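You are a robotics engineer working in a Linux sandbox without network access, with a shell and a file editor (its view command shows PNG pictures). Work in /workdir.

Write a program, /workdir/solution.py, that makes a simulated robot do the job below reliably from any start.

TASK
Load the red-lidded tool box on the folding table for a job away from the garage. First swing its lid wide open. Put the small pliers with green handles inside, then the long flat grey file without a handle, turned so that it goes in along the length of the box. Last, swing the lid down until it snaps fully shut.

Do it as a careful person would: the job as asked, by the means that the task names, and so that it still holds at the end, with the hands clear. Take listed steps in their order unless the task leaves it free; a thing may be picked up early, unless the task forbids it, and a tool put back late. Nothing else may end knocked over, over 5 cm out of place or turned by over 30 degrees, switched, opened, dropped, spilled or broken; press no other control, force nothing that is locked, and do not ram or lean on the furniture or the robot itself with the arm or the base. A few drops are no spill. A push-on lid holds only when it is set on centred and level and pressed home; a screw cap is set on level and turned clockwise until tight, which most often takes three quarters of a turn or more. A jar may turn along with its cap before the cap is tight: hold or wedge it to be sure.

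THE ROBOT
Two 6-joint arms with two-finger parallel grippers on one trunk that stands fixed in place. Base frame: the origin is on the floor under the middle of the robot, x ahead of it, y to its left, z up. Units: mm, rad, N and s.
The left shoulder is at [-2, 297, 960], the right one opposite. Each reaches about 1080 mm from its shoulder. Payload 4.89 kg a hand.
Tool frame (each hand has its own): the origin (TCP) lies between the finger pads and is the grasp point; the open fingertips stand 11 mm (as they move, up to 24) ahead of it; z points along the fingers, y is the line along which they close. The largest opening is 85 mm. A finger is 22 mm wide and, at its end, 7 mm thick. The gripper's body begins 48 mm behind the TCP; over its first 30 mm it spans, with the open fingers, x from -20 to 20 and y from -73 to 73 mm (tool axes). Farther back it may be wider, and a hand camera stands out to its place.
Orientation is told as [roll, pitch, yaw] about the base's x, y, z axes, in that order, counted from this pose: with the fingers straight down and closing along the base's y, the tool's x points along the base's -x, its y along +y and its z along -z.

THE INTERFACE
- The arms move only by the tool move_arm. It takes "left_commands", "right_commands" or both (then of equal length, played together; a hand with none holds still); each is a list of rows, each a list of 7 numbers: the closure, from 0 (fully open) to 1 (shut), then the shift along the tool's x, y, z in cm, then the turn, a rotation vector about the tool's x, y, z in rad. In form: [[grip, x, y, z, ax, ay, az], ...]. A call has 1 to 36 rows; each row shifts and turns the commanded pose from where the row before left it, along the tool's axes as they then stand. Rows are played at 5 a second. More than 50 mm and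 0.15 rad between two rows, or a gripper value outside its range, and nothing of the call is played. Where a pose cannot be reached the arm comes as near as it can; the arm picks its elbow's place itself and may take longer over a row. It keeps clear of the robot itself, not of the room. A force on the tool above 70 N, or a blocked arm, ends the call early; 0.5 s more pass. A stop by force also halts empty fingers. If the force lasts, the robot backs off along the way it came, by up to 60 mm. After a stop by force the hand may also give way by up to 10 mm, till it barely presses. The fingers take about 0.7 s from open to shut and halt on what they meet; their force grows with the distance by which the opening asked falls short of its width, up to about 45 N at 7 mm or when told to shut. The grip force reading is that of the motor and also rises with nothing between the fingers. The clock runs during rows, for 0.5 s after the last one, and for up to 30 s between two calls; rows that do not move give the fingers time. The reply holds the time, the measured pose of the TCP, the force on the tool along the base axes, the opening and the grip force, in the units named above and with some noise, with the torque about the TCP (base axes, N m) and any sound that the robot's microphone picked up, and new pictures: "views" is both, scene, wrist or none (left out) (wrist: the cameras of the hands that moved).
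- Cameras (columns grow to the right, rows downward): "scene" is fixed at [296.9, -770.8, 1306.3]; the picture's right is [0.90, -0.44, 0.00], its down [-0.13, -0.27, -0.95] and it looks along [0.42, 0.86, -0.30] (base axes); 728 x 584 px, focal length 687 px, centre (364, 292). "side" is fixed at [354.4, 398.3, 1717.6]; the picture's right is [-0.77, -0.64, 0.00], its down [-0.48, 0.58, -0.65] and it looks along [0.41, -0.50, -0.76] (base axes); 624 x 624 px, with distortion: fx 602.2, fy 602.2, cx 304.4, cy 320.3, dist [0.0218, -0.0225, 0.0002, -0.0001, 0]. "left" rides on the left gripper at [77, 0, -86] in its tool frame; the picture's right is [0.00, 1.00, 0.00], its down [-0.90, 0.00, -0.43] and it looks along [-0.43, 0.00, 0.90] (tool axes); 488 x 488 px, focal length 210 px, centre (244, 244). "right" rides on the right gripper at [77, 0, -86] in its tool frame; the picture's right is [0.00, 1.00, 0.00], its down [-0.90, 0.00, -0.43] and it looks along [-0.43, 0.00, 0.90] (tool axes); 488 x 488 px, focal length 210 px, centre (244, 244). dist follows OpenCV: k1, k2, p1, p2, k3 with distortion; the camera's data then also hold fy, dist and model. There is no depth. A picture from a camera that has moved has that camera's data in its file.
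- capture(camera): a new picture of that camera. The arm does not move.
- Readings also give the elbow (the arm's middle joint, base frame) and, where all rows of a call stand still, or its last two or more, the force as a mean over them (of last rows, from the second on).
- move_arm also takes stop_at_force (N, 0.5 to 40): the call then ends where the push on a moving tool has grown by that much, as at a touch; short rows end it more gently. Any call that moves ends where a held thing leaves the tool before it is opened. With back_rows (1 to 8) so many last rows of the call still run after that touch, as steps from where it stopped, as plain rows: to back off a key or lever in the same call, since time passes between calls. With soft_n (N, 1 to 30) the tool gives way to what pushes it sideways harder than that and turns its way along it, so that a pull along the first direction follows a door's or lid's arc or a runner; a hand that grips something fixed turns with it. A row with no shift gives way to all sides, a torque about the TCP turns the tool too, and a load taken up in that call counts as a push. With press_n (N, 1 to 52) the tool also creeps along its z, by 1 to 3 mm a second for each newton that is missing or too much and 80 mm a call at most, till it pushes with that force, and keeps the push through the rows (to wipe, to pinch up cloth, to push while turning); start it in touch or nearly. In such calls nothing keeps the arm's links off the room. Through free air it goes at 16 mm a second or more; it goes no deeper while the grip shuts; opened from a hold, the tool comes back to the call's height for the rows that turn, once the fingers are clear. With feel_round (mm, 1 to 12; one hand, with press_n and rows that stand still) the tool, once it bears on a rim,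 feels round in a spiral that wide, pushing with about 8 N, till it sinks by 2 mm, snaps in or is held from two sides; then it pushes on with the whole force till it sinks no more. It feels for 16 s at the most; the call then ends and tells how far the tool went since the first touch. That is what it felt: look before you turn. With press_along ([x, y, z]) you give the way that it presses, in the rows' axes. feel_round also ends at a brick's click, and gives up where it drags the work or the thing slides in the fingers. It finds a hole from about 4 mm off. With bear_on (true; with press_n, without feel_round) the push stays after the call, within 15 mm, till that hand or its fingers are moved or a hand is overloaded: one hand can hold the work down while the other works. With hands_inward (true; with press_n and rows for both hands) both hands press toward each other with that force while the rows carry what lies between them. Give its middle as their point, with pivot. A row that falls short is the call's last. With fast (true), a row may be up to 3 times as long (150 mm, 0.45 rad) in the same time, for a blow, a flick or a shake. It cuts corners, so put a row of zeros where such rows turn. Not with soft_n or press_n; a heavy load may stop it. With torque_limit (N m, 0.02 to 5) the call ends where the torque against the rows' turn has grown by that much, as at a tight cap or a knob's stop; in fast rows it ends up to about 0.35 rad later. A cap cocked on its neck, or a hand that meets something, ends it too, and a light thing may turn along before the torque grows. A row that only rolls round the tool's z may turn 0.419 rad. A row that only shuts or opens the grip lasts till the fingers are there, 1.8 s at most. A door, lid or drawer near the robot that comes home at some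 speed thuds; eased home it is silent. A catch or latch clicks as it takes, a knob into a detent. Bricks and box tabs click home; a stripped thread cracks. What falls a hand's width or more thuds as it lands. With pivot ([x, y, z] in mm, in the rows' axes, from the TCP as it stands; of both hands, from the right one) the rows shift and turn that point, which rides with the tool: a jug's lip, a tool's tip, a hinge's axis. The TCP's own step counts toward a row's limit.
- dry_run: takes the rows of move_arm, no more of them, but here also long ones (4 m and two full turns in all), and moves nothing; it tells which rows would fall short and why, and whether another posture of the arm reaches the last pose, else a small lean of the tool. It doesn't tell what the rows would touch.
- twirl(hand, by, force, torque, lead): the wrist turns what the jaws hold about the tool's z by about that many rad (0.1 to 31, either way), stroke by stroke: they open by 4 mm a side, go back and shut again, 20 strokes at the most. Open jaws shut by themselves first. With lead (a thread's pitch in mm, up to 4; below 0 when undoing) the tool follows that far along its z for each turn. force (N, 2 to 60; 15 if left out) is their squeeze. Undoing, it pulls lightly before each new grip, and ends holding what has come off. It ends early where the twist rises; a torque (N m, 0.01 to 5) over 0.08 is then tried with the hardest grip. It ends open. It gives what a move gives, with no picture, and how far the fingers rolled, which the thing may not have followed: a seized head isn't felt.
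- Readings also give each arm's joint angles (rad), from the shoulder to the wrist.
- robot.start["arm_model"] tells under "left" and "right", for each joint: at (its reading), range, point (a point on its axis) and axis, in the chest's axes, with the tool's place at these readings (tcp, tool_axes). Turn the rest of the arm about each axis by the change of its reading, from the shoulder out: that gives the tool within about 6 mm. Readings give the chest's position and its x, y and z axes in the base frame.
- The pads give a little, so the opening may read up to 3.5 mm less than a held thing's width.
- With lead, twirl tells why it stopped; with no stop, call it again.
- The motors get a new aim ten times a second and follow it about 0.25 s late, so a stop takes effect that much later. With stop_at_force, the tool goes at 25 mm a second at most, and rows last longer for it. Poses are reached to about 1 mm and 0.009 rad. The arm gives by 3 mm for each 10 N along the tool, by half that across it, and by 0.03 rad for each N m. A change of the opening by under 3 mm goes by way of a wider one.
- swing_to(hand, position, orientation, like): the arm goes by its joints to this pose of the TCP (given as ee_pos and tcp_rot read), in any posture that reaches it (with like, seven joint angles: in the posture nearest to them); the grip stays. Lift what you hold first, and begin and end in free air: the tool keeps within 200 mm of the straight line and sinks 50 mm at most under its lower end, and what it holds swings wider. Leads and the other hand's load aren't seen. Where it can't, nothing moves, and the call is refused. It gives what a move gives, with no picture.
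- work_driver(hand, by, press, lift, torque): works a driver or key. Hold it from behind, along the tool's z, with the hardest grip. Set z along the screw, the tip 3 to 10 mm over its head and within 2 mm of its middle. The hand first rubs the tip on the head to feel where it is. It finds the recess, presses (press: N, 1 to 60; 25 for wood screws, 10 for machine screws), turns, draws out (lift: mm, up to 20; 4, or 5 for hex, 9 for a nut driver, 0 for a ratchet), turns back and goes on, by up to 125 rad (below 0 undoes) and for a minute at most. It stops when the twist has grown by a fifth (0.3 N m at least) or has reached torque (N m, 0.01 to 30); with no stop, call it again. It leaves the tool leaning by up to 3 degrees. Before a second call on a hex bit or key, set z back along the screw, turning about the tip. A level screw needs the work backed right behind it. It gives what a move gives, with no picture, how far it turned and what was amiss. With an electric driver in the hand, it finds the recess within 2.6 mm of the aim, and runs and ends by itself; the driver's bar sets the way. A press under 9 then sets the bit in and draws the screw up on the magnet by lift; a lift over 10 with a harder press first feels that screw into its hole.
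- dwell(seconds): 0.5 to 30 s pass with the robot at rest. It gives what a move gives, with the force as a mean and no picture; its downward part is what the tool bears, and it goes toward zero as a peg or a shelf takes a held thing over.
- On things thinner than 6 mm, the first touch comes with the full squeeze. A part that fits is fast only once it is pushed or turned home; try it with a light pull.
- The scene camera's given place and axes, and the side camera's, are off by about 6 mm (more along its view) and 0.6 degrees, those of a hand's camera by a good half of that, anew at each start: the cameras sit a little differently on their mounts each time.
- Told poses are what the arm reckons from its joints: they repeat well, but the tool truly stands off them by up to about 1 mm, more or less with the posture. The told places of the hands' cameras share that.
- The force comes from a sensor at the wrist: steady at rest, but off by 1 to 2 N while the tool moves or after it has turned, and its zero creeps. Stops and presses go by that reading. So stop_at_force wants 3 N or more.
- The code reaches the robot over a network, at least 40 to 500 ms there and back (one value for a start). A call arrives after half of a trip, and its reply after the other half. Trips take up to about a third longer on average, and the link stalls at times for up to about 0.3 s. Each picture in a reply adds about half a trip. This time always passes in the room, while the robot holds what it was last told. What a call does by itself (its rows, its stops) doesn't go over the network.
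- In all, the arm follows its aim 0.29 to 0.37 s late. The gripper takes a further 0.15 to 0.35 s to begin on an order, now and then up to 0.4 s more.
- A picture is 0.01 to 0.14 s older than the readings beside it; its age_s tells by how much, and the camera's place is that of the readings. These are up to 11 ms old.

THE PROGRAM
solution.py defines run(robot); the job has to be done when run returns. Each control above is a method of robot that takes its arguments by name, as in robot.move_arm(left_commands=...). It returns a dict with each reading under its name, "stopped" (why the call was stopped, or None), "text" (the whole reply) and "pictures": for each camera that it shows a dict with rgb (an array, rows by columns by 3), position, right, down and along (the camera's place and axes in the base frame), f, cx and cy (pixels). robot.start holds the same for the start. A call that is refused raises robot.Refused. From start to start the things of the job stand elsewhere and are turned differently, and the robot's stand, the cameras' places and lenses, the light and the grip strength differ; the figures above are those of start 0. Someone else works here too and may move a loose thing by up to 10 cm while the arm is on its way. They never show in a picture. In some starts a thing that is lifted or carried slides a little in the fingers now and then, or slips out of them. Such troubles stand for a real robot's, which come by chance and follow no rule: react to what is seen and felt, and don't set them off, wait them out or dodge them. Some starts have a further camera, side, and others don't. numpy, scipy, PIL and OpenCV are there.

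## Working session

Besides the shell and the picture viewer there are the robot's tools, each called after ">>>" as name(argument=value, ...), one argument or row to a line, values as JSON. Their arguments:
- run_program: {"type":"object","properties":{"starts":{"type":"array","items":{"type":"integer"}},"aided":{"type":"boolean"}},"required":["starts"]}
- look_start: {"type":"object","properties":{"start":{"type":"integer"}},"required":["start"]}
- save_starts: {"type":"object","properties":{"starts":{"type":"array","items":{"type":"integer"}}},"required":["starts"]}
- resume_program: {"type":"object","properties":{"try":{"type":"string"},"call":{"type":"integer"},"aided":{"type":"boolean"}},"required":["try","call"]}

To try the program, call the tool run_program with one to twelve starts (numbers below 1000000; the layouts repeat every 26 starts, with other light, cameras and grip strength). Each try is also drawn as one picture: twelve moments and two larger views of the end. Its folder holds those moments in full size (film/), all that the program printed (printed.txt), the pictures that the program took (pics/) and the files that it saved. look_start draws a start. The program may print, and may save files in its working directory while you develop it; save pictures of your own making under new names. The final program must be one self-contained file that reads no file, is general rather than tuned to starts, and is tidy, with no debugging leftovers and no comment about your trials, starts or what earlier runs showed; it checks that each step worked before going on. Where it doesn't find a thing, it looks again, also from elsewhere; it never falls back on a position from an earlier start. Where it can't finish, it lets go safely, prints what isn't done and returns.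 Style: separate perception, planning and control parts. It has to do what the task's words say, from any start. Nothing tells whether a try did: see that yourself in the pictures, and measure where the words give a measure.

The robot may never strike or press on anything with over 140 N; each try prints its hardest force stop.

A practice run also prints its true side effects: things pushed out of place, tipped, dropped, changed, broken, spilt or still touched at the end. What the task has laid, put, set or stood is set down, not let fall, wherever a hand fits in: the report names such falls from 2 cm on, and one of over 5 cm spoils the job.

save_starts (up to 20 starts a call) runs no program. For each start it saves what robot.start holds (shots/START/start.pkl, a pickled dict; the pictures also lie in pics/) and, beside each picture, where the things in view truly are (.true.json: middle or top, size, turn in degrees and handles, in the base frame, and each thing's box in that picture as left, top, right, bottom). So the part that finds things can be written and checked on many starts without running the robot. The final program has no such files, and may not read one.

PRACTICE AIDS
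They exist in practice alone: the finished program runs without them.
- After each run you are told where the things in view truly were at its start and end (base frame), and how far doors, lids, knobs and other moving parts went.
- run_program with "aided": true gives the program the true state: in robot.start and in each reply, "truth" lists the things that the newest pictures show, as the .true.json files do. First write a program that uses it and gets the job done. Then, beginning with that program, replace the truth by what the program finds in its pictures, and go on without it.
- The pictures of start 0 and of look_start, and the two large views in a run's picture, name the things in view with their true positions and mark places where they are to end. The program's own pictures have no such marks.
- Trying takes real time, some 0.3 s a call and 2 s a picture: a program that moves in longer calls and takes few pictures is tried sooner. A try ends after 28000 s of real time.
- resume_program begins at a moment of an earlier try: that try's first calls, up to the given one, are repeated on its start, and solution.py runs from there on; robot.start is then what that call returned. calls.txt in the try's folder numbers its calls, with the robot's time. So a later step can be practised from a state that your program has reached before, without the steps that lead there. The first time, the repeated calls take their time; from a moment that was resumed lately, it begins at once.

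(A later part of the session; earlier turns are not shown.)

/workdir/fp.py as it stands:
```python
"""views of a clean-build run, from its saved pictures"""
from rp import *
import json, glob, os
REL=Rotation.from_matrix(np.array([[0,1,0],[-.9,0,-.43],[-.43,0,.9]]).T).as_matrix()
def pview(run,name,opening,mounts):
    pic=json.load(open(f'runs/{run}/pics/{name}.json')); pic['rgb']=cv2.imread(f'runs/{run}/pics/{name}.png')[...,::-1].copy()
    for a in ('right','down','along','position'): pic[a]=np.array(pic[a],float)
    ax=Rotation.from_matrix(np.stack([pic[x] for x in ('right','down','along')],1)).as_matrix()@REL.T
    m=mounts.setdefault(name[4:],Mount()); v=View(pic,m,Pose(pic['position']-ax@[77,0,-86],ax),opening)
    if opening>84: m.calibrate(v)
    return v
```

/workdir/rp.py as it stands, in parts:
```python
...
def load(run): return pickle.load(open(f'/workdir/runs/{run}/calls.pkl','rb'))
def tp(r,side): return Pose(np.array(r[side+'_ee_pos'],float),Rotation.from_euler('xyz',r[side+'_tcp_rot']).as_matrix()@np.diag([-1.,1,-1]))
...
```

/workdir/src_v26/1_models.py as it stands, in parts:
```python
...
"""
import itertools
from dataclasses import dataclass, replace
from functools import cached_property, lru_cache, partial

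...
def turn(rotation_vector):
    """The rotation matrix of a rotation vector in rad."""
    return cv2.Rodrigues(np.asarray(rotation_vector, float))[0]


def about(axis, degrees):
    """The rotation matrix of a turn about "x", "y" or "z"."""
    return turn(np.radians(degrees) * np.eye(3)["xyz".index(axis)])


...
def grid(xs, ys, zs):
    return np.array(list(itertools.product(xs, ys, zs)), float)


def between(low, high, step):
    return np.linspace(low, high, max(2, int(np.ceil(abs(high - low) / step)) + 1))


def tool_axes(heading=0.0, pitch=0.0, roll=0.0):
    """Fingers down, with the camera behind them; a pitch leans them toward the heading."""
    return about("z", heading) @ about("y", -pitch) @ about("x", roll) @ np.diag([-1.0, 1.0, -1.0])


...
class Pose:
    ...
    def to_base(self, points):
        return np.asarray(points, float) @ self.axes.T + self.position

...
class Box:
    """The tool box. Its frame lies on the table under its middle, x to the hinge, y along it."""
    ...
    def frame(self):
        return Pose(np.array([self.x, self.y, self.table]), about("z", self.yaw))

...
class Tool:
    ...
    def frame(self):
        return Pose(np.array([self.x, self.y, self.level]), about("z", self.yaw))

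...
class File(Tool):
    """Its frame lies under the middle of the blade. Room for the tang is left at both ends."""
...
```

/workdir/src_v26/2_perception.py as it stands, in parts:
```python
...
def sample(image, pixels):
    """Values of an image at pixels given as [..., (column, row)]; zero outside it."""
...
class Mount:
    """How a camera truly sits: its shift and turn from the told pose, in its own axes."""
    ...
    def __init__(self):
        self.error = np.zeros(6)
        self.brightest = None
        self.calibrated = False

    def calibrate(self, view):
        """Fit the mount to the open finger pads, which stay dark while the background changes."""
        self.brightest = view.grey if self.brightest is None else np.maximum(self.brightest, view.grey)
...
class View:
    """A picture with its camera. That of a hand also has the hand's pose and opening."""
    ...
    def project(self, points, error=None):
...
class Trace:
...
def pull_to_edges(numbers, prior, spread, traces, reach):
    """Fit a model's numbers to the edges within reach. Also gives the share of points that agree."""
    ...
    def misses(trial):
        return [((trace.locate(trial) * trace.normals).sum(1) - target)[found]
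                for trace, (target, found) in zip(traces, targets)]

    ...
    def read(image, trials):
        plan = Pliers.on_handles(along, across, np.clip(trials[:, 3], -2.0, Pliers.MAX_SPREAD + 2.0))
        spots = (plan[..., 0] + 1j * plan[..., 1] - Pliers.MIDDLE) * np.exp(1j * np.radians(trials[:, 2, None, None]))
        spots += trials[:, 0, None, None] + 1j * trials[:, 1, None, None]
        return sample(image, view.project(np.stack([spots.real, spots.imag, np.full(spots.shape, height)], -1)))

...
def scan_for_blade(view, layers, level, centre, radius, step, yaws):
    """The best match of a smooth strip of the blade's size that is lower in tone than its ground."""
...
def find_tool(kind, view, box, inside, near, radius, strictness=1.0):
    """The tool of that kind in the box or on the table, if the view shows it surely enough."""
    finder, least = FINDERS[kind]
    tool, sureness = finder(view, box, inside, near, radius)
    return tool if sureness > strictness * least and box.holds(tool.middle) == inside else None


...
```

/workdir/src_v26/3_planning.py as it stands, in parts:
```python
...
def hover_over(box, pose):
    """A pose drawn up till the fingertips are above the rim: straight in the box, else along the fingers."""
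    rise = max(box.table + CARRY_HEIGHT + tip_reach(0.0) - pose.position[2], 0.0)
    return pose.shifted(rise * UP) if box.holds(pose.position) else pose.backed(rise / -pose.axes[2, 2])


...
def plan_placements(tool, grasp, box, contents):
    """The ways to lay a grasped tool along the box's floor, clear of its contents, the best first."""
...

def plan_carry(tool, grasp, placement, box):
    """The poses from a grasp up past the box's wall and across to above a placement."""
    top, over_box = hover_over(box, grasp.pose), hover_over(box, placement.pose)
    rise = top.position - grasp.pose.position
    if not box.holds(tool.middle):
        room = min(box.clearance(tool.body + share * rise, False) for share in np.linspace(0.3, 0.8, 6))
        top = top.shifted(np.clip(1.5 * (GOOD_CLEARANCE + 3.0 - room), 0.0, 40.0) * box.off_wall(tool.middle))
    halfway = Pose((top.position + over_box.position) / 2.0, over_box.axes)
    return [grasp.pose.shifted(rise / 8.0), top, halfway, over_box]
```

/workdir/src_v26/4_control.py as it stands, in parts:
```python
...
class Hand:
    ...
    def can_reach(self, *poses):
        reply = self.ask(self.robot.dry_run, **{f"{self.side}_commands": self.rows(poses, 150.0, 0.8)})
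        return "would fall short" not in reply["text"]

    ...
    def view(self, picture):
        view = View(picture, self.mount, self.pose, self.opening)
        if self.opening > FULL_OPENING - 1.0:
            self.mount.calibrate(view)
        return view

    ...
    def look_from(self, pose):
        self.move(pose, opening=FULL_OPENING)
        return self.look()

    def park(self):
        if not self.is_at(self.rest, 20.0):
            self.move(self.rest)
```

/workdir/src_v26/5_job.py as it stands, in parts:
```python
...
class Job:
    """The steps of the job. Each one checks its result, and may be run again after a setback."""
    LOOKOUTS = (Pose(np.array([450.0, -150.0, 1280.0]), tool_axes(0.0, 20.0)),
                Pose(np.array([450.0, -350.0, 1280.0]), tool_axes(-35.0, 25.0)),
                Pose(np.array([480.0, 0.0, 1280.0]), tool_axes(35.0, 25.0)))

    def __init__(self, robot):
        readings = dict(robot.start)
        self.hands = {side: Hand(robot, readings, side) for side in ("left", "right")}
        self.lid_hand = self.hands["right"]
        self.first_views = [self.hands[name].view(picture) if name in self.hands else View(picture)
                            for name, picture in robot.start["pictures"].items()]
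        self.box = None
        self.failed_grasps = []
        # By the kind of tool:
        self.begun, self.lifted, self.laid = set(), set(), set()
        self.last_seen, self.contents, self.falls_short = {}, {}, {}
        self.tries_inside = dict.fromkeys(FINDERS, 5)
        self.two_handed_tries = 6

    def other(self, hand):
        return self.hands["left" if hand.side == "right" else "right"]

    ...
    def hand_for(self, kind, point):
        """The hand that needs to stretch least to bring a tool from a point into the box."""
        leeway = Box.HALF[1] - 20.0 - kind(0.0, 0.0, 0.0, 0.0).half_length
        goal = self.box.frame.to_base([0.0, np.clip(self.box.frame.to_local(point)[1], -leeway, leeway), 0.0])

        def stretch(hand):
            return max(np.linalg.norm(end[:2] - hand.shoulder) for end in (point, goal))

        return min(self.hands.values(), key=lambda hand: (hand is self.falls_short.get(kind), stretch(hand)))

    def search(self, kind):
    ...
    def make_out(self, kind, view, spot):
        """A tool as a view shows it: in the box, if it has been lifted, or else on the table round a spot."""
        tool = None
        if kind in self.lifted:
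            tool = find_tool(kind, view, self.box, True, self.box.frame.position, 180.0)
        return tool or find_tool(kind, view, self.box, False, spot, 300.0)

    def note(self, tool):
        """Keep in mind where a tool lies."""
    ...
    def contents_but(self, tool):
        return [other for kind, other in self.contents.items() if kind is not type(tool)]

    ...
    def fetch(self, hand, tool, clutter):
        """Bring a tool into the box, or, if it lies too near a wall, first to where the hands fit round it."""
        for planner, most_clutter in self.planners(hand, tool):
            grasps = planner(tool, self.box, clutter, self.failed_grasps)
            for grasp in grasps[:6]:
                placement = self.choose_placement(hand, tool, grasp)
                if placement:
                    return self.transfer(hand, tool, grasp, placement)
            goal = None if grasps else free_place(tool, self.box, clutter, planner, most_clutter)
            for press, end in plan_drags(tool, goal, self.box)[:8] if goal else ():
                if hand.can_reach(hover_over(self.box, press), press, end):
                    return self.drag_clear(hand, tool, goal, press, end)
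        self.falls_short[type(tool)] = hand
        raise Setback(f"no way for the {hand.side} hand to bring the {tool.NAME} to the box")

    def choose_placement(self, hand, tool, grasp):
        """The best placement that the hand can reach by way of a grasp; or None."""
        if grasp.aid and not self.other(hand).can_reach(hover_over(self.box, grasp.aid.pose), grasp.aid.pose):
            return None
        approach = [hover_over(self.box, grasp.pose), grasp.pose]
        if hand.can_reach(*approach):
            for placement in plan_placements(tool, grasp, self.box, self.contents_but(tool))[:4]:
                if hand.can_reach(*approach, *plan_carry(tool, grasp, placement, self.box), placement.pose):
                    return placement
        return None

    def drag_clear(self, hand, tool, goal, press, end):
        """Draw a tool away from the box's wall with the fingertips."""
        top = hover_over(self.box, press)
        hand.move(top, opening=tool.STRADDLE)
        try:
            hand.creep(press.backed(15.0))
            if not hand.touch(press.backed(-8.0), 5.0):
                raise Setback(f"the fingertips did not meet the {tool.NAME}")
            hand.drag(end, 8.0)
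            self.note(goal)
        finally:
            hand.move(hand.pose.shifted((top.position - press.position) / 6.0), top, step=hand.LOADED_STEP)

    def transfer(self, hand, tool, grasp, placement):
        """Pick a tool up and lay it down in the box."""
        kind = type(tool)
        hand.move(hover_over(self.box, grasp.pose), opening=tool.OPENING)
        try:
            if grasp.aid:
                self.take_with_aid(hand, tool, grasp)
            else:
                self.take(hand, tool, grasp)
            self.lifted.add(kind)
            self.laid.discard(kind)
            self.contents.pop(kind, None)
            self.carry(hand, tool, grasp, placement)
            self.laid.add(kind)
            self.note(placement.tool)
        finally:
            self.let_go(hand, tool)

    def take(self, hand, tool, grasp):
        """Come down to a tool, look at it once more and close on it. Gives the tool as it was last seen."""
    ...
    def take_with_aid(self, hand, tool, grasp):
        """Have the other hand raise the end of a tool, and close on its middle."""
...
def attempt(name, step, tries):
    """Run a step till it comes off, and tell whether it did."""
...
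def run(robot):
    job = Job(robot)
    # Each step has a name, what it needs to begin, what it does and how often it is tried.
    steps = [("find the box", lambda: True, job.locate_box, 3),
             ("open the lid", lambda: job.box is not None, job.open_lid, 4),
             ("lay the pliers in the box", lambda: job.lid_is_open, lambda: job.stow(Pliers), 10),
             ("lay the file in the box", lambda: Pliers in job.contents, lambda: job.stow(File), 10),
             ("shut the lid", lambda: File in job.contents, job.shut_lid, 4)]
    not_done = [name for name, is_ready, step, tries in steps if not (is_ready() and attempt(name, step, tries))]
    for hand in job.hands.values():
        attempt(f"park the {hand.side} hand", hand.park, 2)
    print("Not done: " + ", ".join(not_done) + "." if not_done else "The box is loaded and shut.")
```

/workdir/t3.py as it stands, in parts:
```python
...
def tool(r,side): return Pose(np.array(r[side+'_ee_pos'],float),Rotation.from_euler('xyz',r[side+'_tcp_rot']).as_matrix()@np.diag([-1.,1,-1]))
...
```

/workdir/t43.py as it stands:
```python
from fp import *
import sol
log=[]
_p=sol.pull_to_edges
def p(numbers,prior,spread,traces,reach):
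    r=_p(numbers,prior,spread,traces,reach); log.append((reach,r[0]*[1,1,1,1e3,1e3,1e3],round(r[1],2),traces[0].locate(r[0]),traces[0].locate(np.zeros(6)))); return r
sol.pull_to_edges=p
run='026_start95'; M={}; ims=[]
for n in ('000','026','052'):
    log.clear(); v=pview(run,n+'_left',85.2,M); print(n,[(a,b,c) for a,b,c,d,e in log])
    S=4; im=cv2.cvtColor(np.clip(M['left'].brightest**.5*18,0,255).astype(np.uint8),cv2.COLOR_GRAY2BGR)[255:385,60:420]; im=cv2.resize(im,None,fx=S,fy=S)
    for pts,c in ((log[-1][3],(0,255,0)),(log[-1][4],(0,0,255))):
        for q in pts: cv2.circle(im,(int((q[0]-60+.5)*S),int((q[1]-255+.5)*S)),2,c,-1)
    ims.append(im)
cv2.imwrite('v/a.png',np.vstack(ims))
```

View /workdir/v/a.png

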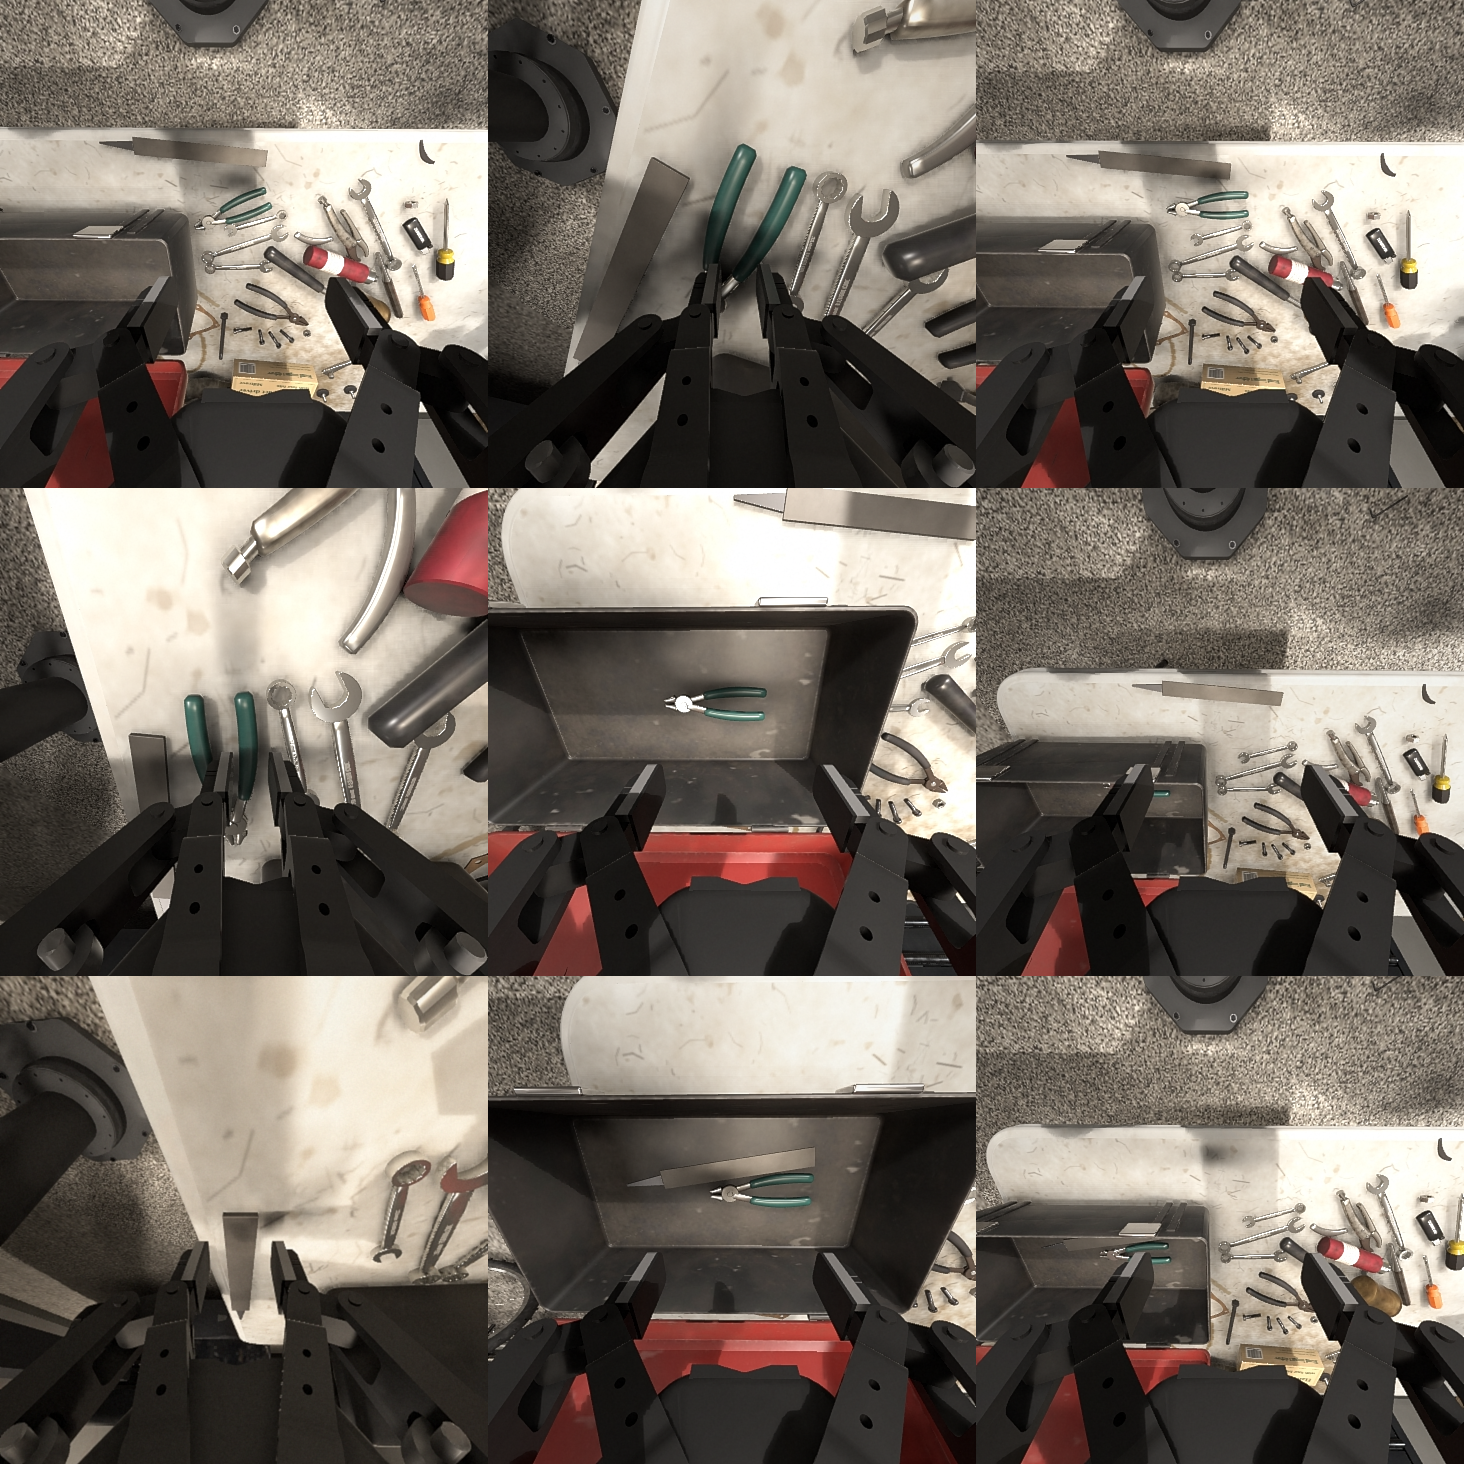

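```bash
cd /workdir && python - <<'E'
from fp import *
run='026_start90'; M={}; box=Box(777,-150,740,0,105.); ims=[]
for n in ('000_right','004_right','006_right','009_right','012_right','021_right'): pview(run,n,85.2,M)
for n in ('108_right','134_right','119_right'):
    v=pview(run,n,85.2,M); print(n,v.tool.position)
    c=np.array([751,-161,0])+about('z',-81)@[-25,0,0]; f=File(c[0],c[1],745,-81)
    px=v.project(f.frame.to_base(grid(np.arange(-160,161,.5),np.arange(-40,41,.5),[4]).reshape(641,161,3)))
    row=[]
    for x in (v.shade,v.warmth):
        y=sample(x,px).T; lo,hi=np.percentile(y,(2,90)); row.append(np.clip((y-lo)/(hi-lo)*230,0,255).astype(np.uint8))
    ims.append(np.hstack(row))
cv2.imwrite('v/a.png',np.vstack(ims))
E
sed -n 1,40p t28.py; ls -la /tmp/*.pkl
```

```text
108_right [ 762.5 -137.2  940.3]
from rp import *
import re, copy, glob, os
D=[]
for run,k,who,va,tb,f,p in pickle.load(open('/tmp/inbox.pkl','rb')):
    inside=f is not None and tb.holds(f['centre'])
    if 'take' in who or (inside and not tb.holds(va[2].position)) or (run,k)==('011_start31',70): continue
    D.append((run,k,va,tb,(np.array(f['centre'])+about('z',f['yaw'])@[-25,0,0])[:2] if inside else None))
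for d in sorted(glob.glob('runs/014*')):
    run=os.path.basename(d); V=views(run); L=open(f'runs/{run}/log.txt').read().split('\n')
    b=[l for l in L if 'BOX' in l][1]; box=Box(*map(float,re.findall(r'-?[\d.]+',b)))
    for i,l in enumerate(L):
        if 'in=True' in l and 'search' in L[i-1]:
            k=int(L[i-1].split()[0]); v=V[k]; m=copy.deepcopy(v.mount); m.brightest=None
            q=float(re.search(r'q=([\d.]+)',l)[1])
            c=np.array(list(map(float,re.findall(r'-?[\d.]+',l.split('array')[1])[:2]))) if 'file' in l and q>0.5 else None
            D.append((run,k,(v.picture,m,v.tool,v.opening),box,c))
pickle.dump(D,open('/tmp/inbox2.pkl','wb')); print(len(D))
-rw-r--r-- 1 agent agent 158916311 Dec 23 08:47 /tmp/inbox.pkl
-rw-r--r-- 1 agent agent 140229370 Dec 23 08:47 /tmp/inbox2.pkl
-rw-r--r-- 1 agent agent 103710970 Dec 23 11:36 /tmp/table.pklTraceback (most recent call last):
  File "<stdin>", line 7, in <module>
ValueError: cannot reshape array of size 312012 into shape (641,161,3)
```

View /workdir/v/a.png

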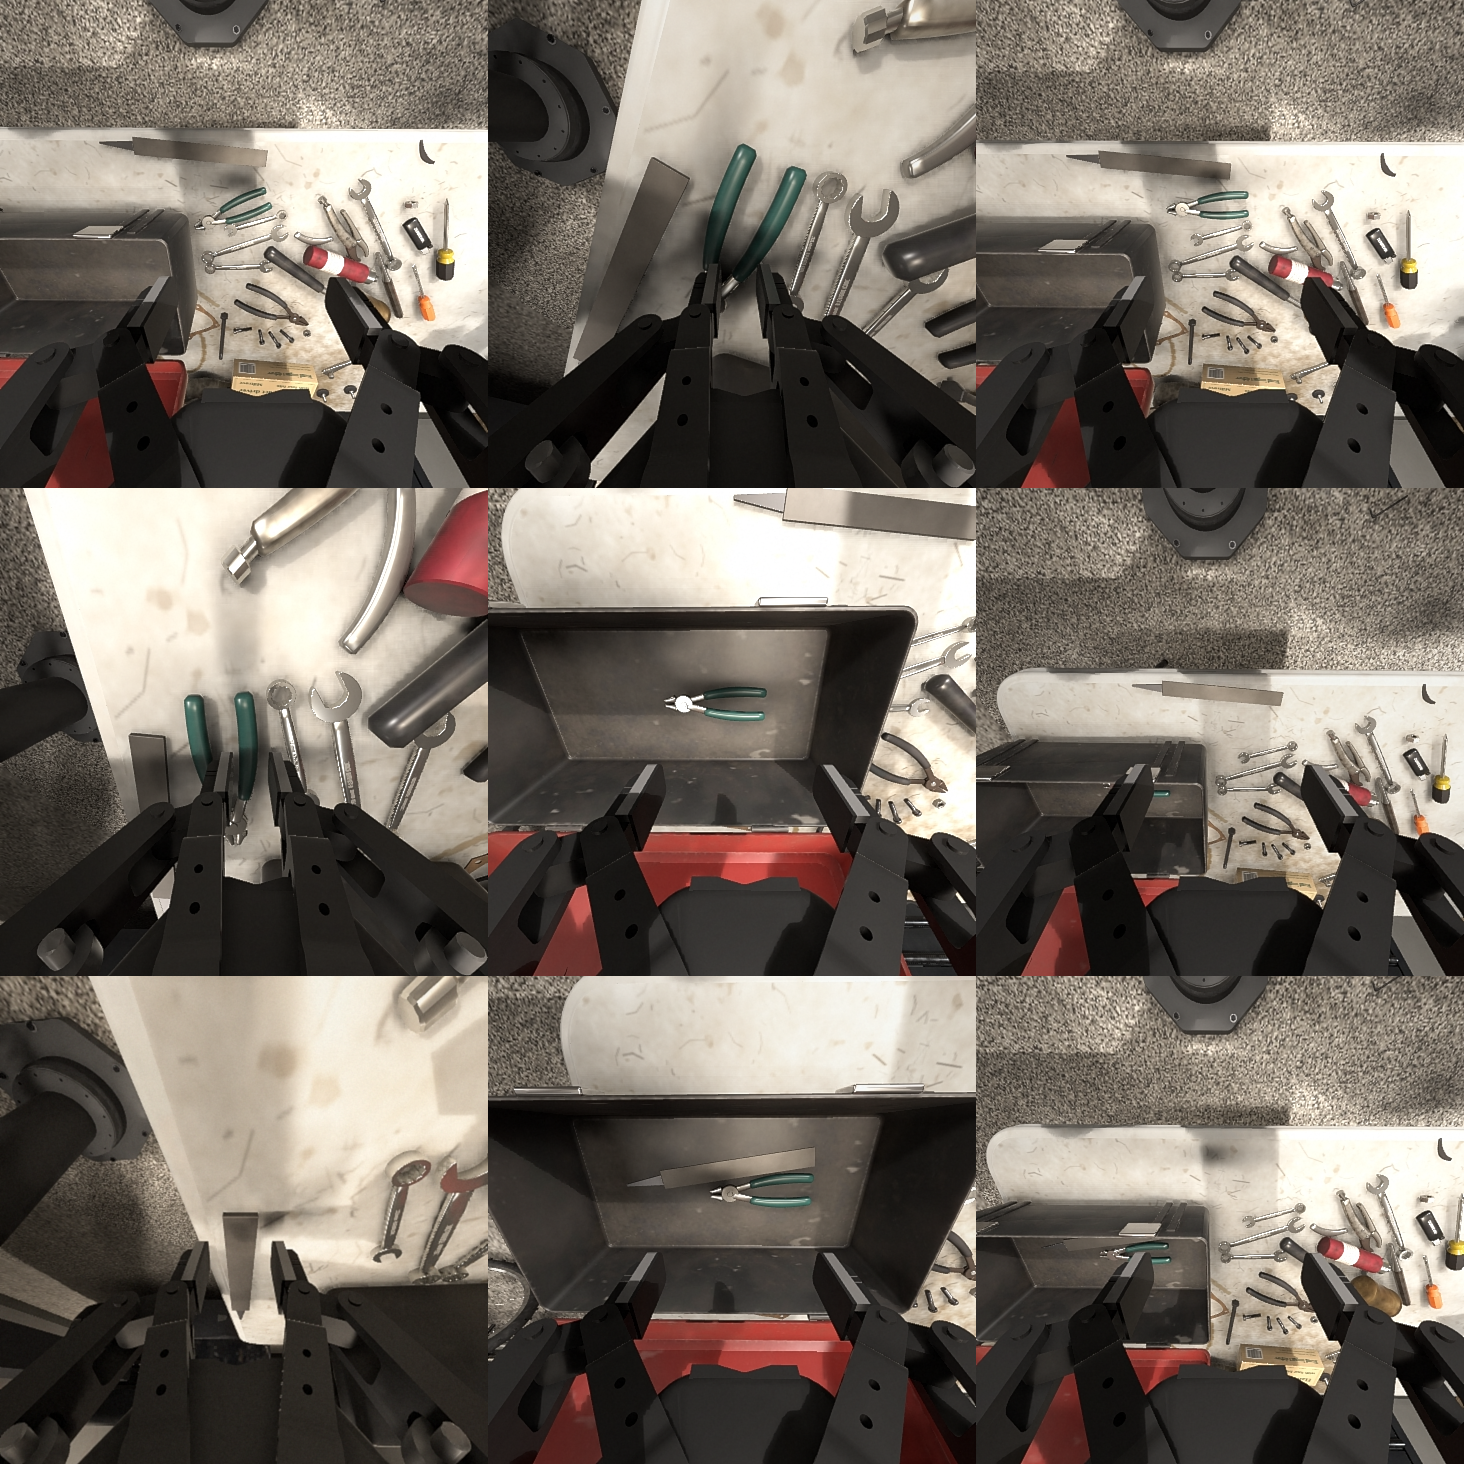

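```bash
cd /workdir && python - <<'E'
from fp import *
run='026_start90'; M={}; box=Box(777,-150,740,0,105.); ims=[]
for n in ('000_right','004_right','006_right','009_right','012_right','021_right'): pview(run,n,85.2,M)
for n in ('108_right','134_right','161_right'):
    v=pview(run,n,85.2,M); print(n,v.tool.position)
    c=np.array([751,-161,0])+about('z',-81)@[-25,0,0]; f=File(c[0],c[1],745,-81)
    px=v.project(f.frame.to_base(grid(np.linspace(-160,160,641),np.linspace(-40,40,161),[4]).reshape(641,161,3)))
    row=[]
    for x in (v.shade,v.warmth):
        y=sample(x,px).T; lo,hi=np.percentile(y,(2,90)); row.append(np.clip((y-lo)/(hi-lo)*230,0,255).astype(np.uint8))
    ims.append(np.hstack(row))
    surface = v.surface(box, True) * (cv2.dilate(v.is_teal, np.ones((5, 5))) < 0.8)
    for nm,tone in (('a',-v.shade-1.5*v.warmth),('b',v.shade),('w',-v.shade-5*v.warmth),('w10',-v.shade-10*v.warmth)):
        r,q=scan_for_blade(v,(tone,surface,0*surface),745,f.frame.position,14,.5,99+np.arange(-1.5,1.6,.3)); print('  ',nm,f'{q:.2f}',r.middle,r.yaw)
        ys=90+np.arange(-42,42,1.5); r,q=scan_for_blade(v,(tone,surface,0*surface),745,box.frame.position,180,2.,ys); print('      rough',f'{q:.2f}',r.middle,r.yaw)
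cv2.imwrite('v/a.png',np.vstack(ims))
E
```

```text
108_right [ 762.5 -137.2  940.3]
   a 0.50 [ 745.1 -136.6  747. ] 99.0
      rough 0.42 [ 746.2 -134.6  747. ] 99.0
   b 0.17 [ 751.7 -149.3  747. ] 99.0
      rough 0.51 [ 781.  -302.2  747. ] 88.5
   w 0.56 [ 744.4 -135.2  747. ] 99.0
      rough 0.50 [ 744.2 -134.9  747. ] 99.0
   w10 0.61 [ 743.5 -135.9  747. ] 99.0
      rough 0.53 [ 744.2 -134.9  747. ] 99.0
134_right [ 893.9 -152.3 1152.7]
   a 0.00 [ 761.  -134.5  747. ] 97.5
      rough 0.00 [ 910.8 -270.4  747. ] 48.0
   b 0.00 [ 761.  -134.5  747. ] 97.5
      rough 0.00 [ 910.8 -270.4  747. ] 48.0
   w 0.00 [ 761.  -134.5  747. ] 97.5
      rough 0.00 [ 910.8 -270.4  747. ] 48.0
   w10 0.00 [ 761.  -134.5  747. ] 97.5
      rough 0.00 [ 910.8 -270.4  747. ] 48.0
161_right [ 893.9 -151.3 1152.3]
   a 0.00 [ 761.  -134.5  747. ] 97.5
      rough 0.00 [ 910.8 -270.4  747. ] 48.0
   b 0.00 [ 761.  -134.5  747. ] 97.5
      rough 0.00 [ 910.8 -270.4  747. ] 48.0
   w 0.00 [ 761.  -134.5  747. ] 97.5
      rough 0.00 [ 910.8 -270.4  747. ] 48.0
   w10 0.00 [ 761.  -134.5  747. ] 97.5
      rough 0.00 [ 910.8 -270.4  747. ] 48.0<stdin>:10: RuntimeWarning: invalid value encountered in divide
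<stdin>:10: RuntimeWarning: invalid value encountered in cast
```

View /workdir/v/a.png

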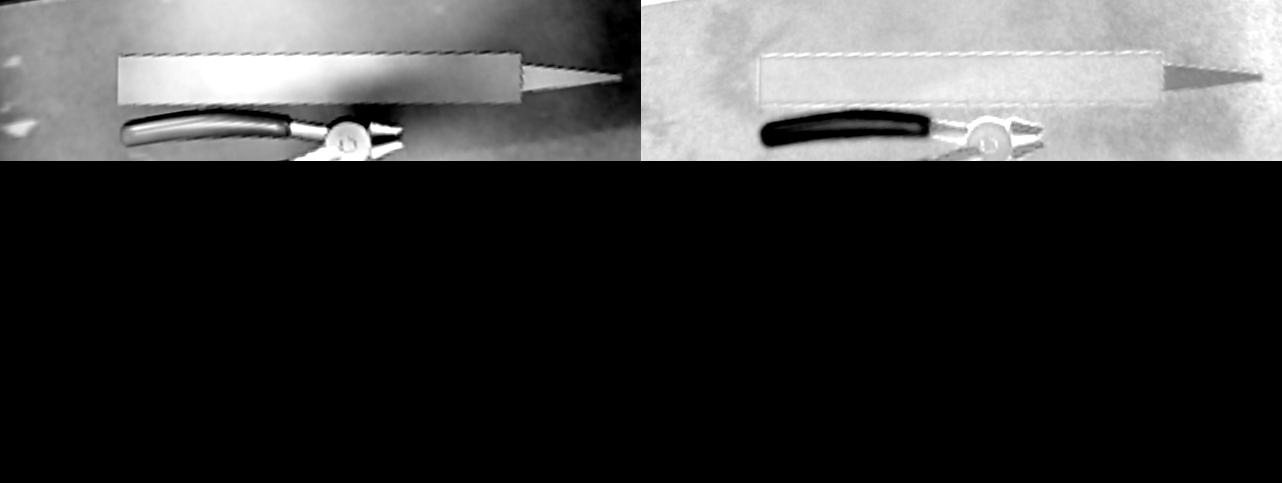

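```bash
cd /workdir && python - <<'E'
def sub(f,a,b,n=1):
    s=open(f).read(); assert s.count(a)==n,(f,a,s.count(a)); open(f,'w').write(s.replace(a,b))
p='src/2_perception.py'
sub(p,'''        error = np.zeros(6)
        for reach in (16, 8, 4, 2, 2):
            error, agreement = pull_to_edges(error, np.zeros(6), self.SPREAD, traces, reach)
        if agreement > 0.7:
            self.error, self.calibrated = error, True
''','''        error = np.r_[self.best_shift(view, points, normals), np.zeros(3)]
        for reach in (4, 2, 2):
            error, agreement = pull_to_edges(error, np.zeros(6), self.SPREAD, traces, reach)
        if agreement > 0.7:
            self.error, self.calibrated = error, True

    def best_shift(self, view, points, normals):
        """The camera's shift that puts most points on an edge from dark to light."""
        shifts = grid(between(-12.0, 12.0, 0.75), between(-12.0, 12.0, 0.75), between(-18.0, 18.0, 3.0))
        pixels = view.project(points - (shifts @ view.told.axes.T)[:, None], np.zeros(6))
        shade = np.log(self.brightest + 12.0)
        rise = np.maximum(sample(shade, pixels + 1.5 * normals) - sample(shade, pixels - 1.5 * normals), 0.0)
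        return shifts[np.argmax((rise / (rise + 0.15)).mean(1) - 0.003 * ((shifts / self.SPREAD[:3]) ** 2).sum(1))]
''')
sub('src/4_control.py','''    def park(self):''','''    def calibrate(self):
        """Hold the fingers against one background after another, till the camera's mount is known."""
        outward = np.sign(self.shoulder[1])
        for count, (heading, pitch) in enumerate(((0, -25), (40, -25), (70, 0), (0, 20), (-40, -25))):
            if count < 2 or not self.mount.calibrated:
                self.look_from(Pose(self.rest.position, tool_axes(outward * heading, pitch)))
        self.park()

    def park(self):''')
j='src/5_job.py'
sub(j,'''        self.last_seen, self.contents, self.falls_short = {}, {}, {}
''','''        self.last_seen, self.contents = {}, {}
''')
sub(j,'''        self.failed_grasps = []
''','''        self.failed_grasps = []
        self.misses = Counter()  # By the kind of tool and the hand.
''')
sub(j,'''                Pose(np.array([480.0, 0.0, 1280.0]), tool_axes(35.0, 25.0)))
''','''                Pose(np.array([480.0, 0.0, 1280.0]), tool_axes(35.0, 25.0)))
    MISSES_A_TURN = 3  # After so many misses of one hand, the other one has its turn.
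''')
sub(j,'''        return min(self.hands.values(), key=lambda hand: (hand is self.falls_short.get(kind), stretch(hand)))
''','''        return min(self.hands.values(), key=lambda hand: (self.misses[kind, hand] // self.MISSES_A_TURN, stretch(hand)))
''')
sub(j,'''        self.falls_short[type(tool)] = hand
''','''        self.misses[type(tool), hand] += self.MISSES_A_TURN
''')
sub(j,'''        try:
            if grasp.aid:
                self.take_with_aid(hand, tool, grasp)
            else:
                self.take(hand, tool, grasp)
''','''        try:
            self.misses[kind, hand] += 1
            if grasp.aid:
                self.take_with_aid(hand, tool, grasp)
            else:
                self.take(hand, tool, grasp)
            self.misses[kind, hand] = 0
''')
sub(j,'''        tool = None
        if kind in self.lifted:
            tool = find_tool(kind, view, self.box, True, self.box.frame.position, 180.0)
''','''        tool = None
        if kind in self.laid:  # Where the hand has felt it come to rest, a fainter match will do.
            tool = find_tool(kind, view, self.box, True, self.last_seen[kind], 40.0, strictness=0.7)
        if kind in self.lifted and tool is None:
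            tool = find_tool(kind, view, self.box, True, self.box.frame.position, 180.0)
''')
sub(j,'''            for grasp in grasps[:6]:
                placement = self.choose_placement(hand, tool, grasp)
                if placement:
                    return self.transfer(hand, tool, grasp, placement)
''','''            for grasp, placement in plan_transfers(tool, grasps, self.box, self.contents_but(tool)):
                if self.can_transfer(hand, tool, grasp, placement):
                    return self.transfer(hand, tool, grasp, placement)
''')
s=open(j).read(); a=s.index('    def choose_placement'); b=s.index('    def drag_clear')
s=s[:a]+'''    def can_transfer(self, hand, tool, grasp, placement):
        """Whether the arms reach all the way from a grasp to a placement."""
        if grasp.aid and not self.other(hand).can_reach(hover_over(self.box, grasp.aid.pose), grasp.aid.pose):
            return False
        carry = plan_carry(tool, grasp, placement, self.box)
        return hand.can_reach(hover_over(self.box, grasp.pose), grasp.pose, *carry, placement.pose)

'''+s[b:]
open(j,'w').write(s)
sub(j,'''    job = Job(robot)
''','''    job = Job(robot)
    for hand in job.hands.values():
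        attempt(f"calibrate the {hand.side} camera", hand.calibrate, 2)
''')
sub('src/3_planning.py','''def plan_carry(''','''def plan_transfers(tool, grasps, box, contents):
    """The best grasps, each with its best placements, as pairs in the order of their joint cost."""
    pairs = [(grasp, placement) for grasp in grasps[:8]
             for placement in plan_placements(tool, grasp, box, contents)[:3]]
    return sorted(pairs, key=lambda pair: pair[0].cost + pair[1].cost)


def plan_carry(''')
sub('src/1_models.py','import itertools\n','import itertools\nfrom collections import Counter\n')
E
./build.sh; awk 'length>120{print FILENAME": "FNR}' sol.py; python t43.py
cat > t44.py <<'E'
"""mount calibration: each stage against the last, over all saved runs"""
from fp import *
import time
bad=0; n=0; first=0; worst=[]
for f in sorted(glob.glob('runs/*/calls.pkl'))[::2]:
    run=f.split('/')[1]; start,calls=load(run); R=dict(start); seq={s:[(start['pictures'][s],tp(R,s),R[s+'_opening'])] for s in ('left','right')}
    for name,kw,r in calls:
        if isinstance(r,str): continue
        if name=='move_arm': R.update(r)
        if name=='capture' and R[kw['camera']+'_opening']>84: s=kw['camera']; seq[s].append((r['pictures'][s],tp(R,s),R[s+'_opening']))
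    for s,L in seq.items():
        if len(L)<3: continue
        m=Mount(); H=[]
        for pic,t,o in L[:6]:
            v=View(pic,m,t,o); m.calibrate(v); H.append((m.calibrated,m.error.copy()))
        n+=1; first+=H[0][0]
        d=max([np.abs(e[:3]-H[-1][1][:3]).max() for c,e in H if c] or [99]); worst.append((round(float(d),1),run,s,''.join('01'[c] for c,e in H),H[-1][1][:3]))
print(n,'first view ok',first); [print(w) for w in sorted(worst,key=lambda w:-w[0])[:8]]
E
time python t44.py
```

```text
000 [(4, array([ 7.2,  2.8,  7.2, -0.6,  2.6,  0.1]), np.float64(0.77)), (2, array([ 7.2,  2.8,  7.2, -0.7,  2.3, -0.7]), np.float64(0.79)), (2, array([ 7.2,  2.9,  7.2, -0.8,  2.2, -1.4]), np.float64(0.81))]
026 [(4, array([ 7.2,  2.8,  7.4, -0.6,  2.5,  0.4]), np.float64(0.77)), (2, array([ 7.1,  2.9,  7.2, -0.7,  2.1, -1.4]), np.float64(0.83)), (2, array([ 7.2,  2.9,  7.2, -0.7,  2.2, -1.3]), np.float64(0.81))]
052 [(4, array([ 7.2,  2.8,  7.4, -0.7,  2.6,  0.4]), np.float64(0.75)), (2, array([ 7.2,  2.9,  7.2, -0.7,  2.1, -1.5]), np.float64(0.83)), (2, array([ 7.2,  2.9,  7.2, -0.7,  2.1, -1.4]), np.float64(0.81))]
52 first view ok 52
(1.6, '024_start31', 'left', '11111', array([-1.4, -1.5, -5.3]))
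(1.2, '014_start52', 'right', '111111', array([ 0. , -0.8,  6. ]))
(1.2, '019_start64', 'right', '111111', array([-2.5, -1.3,  8. ]))
(1.2, '023_start58', 'left', '11111', array([ 2. , -6.1, -3.6]))
(1.0, '022_start74', 'left', '111', array([-0.2, -2.9,  1.1]))
(0.9, '010_start26', 'right', '111111', array([-2. ,  0.6,  5.5]))
(0.9, '014_start60', 'right', '111111', array([1.7, 0.2, 1.2]))
(0.7, '015_start43', 'left', '1111', array([-0. , -3.3,  5. ]))
real	1m7.893s
user	0m35.203s
sys	0m34.209s
```

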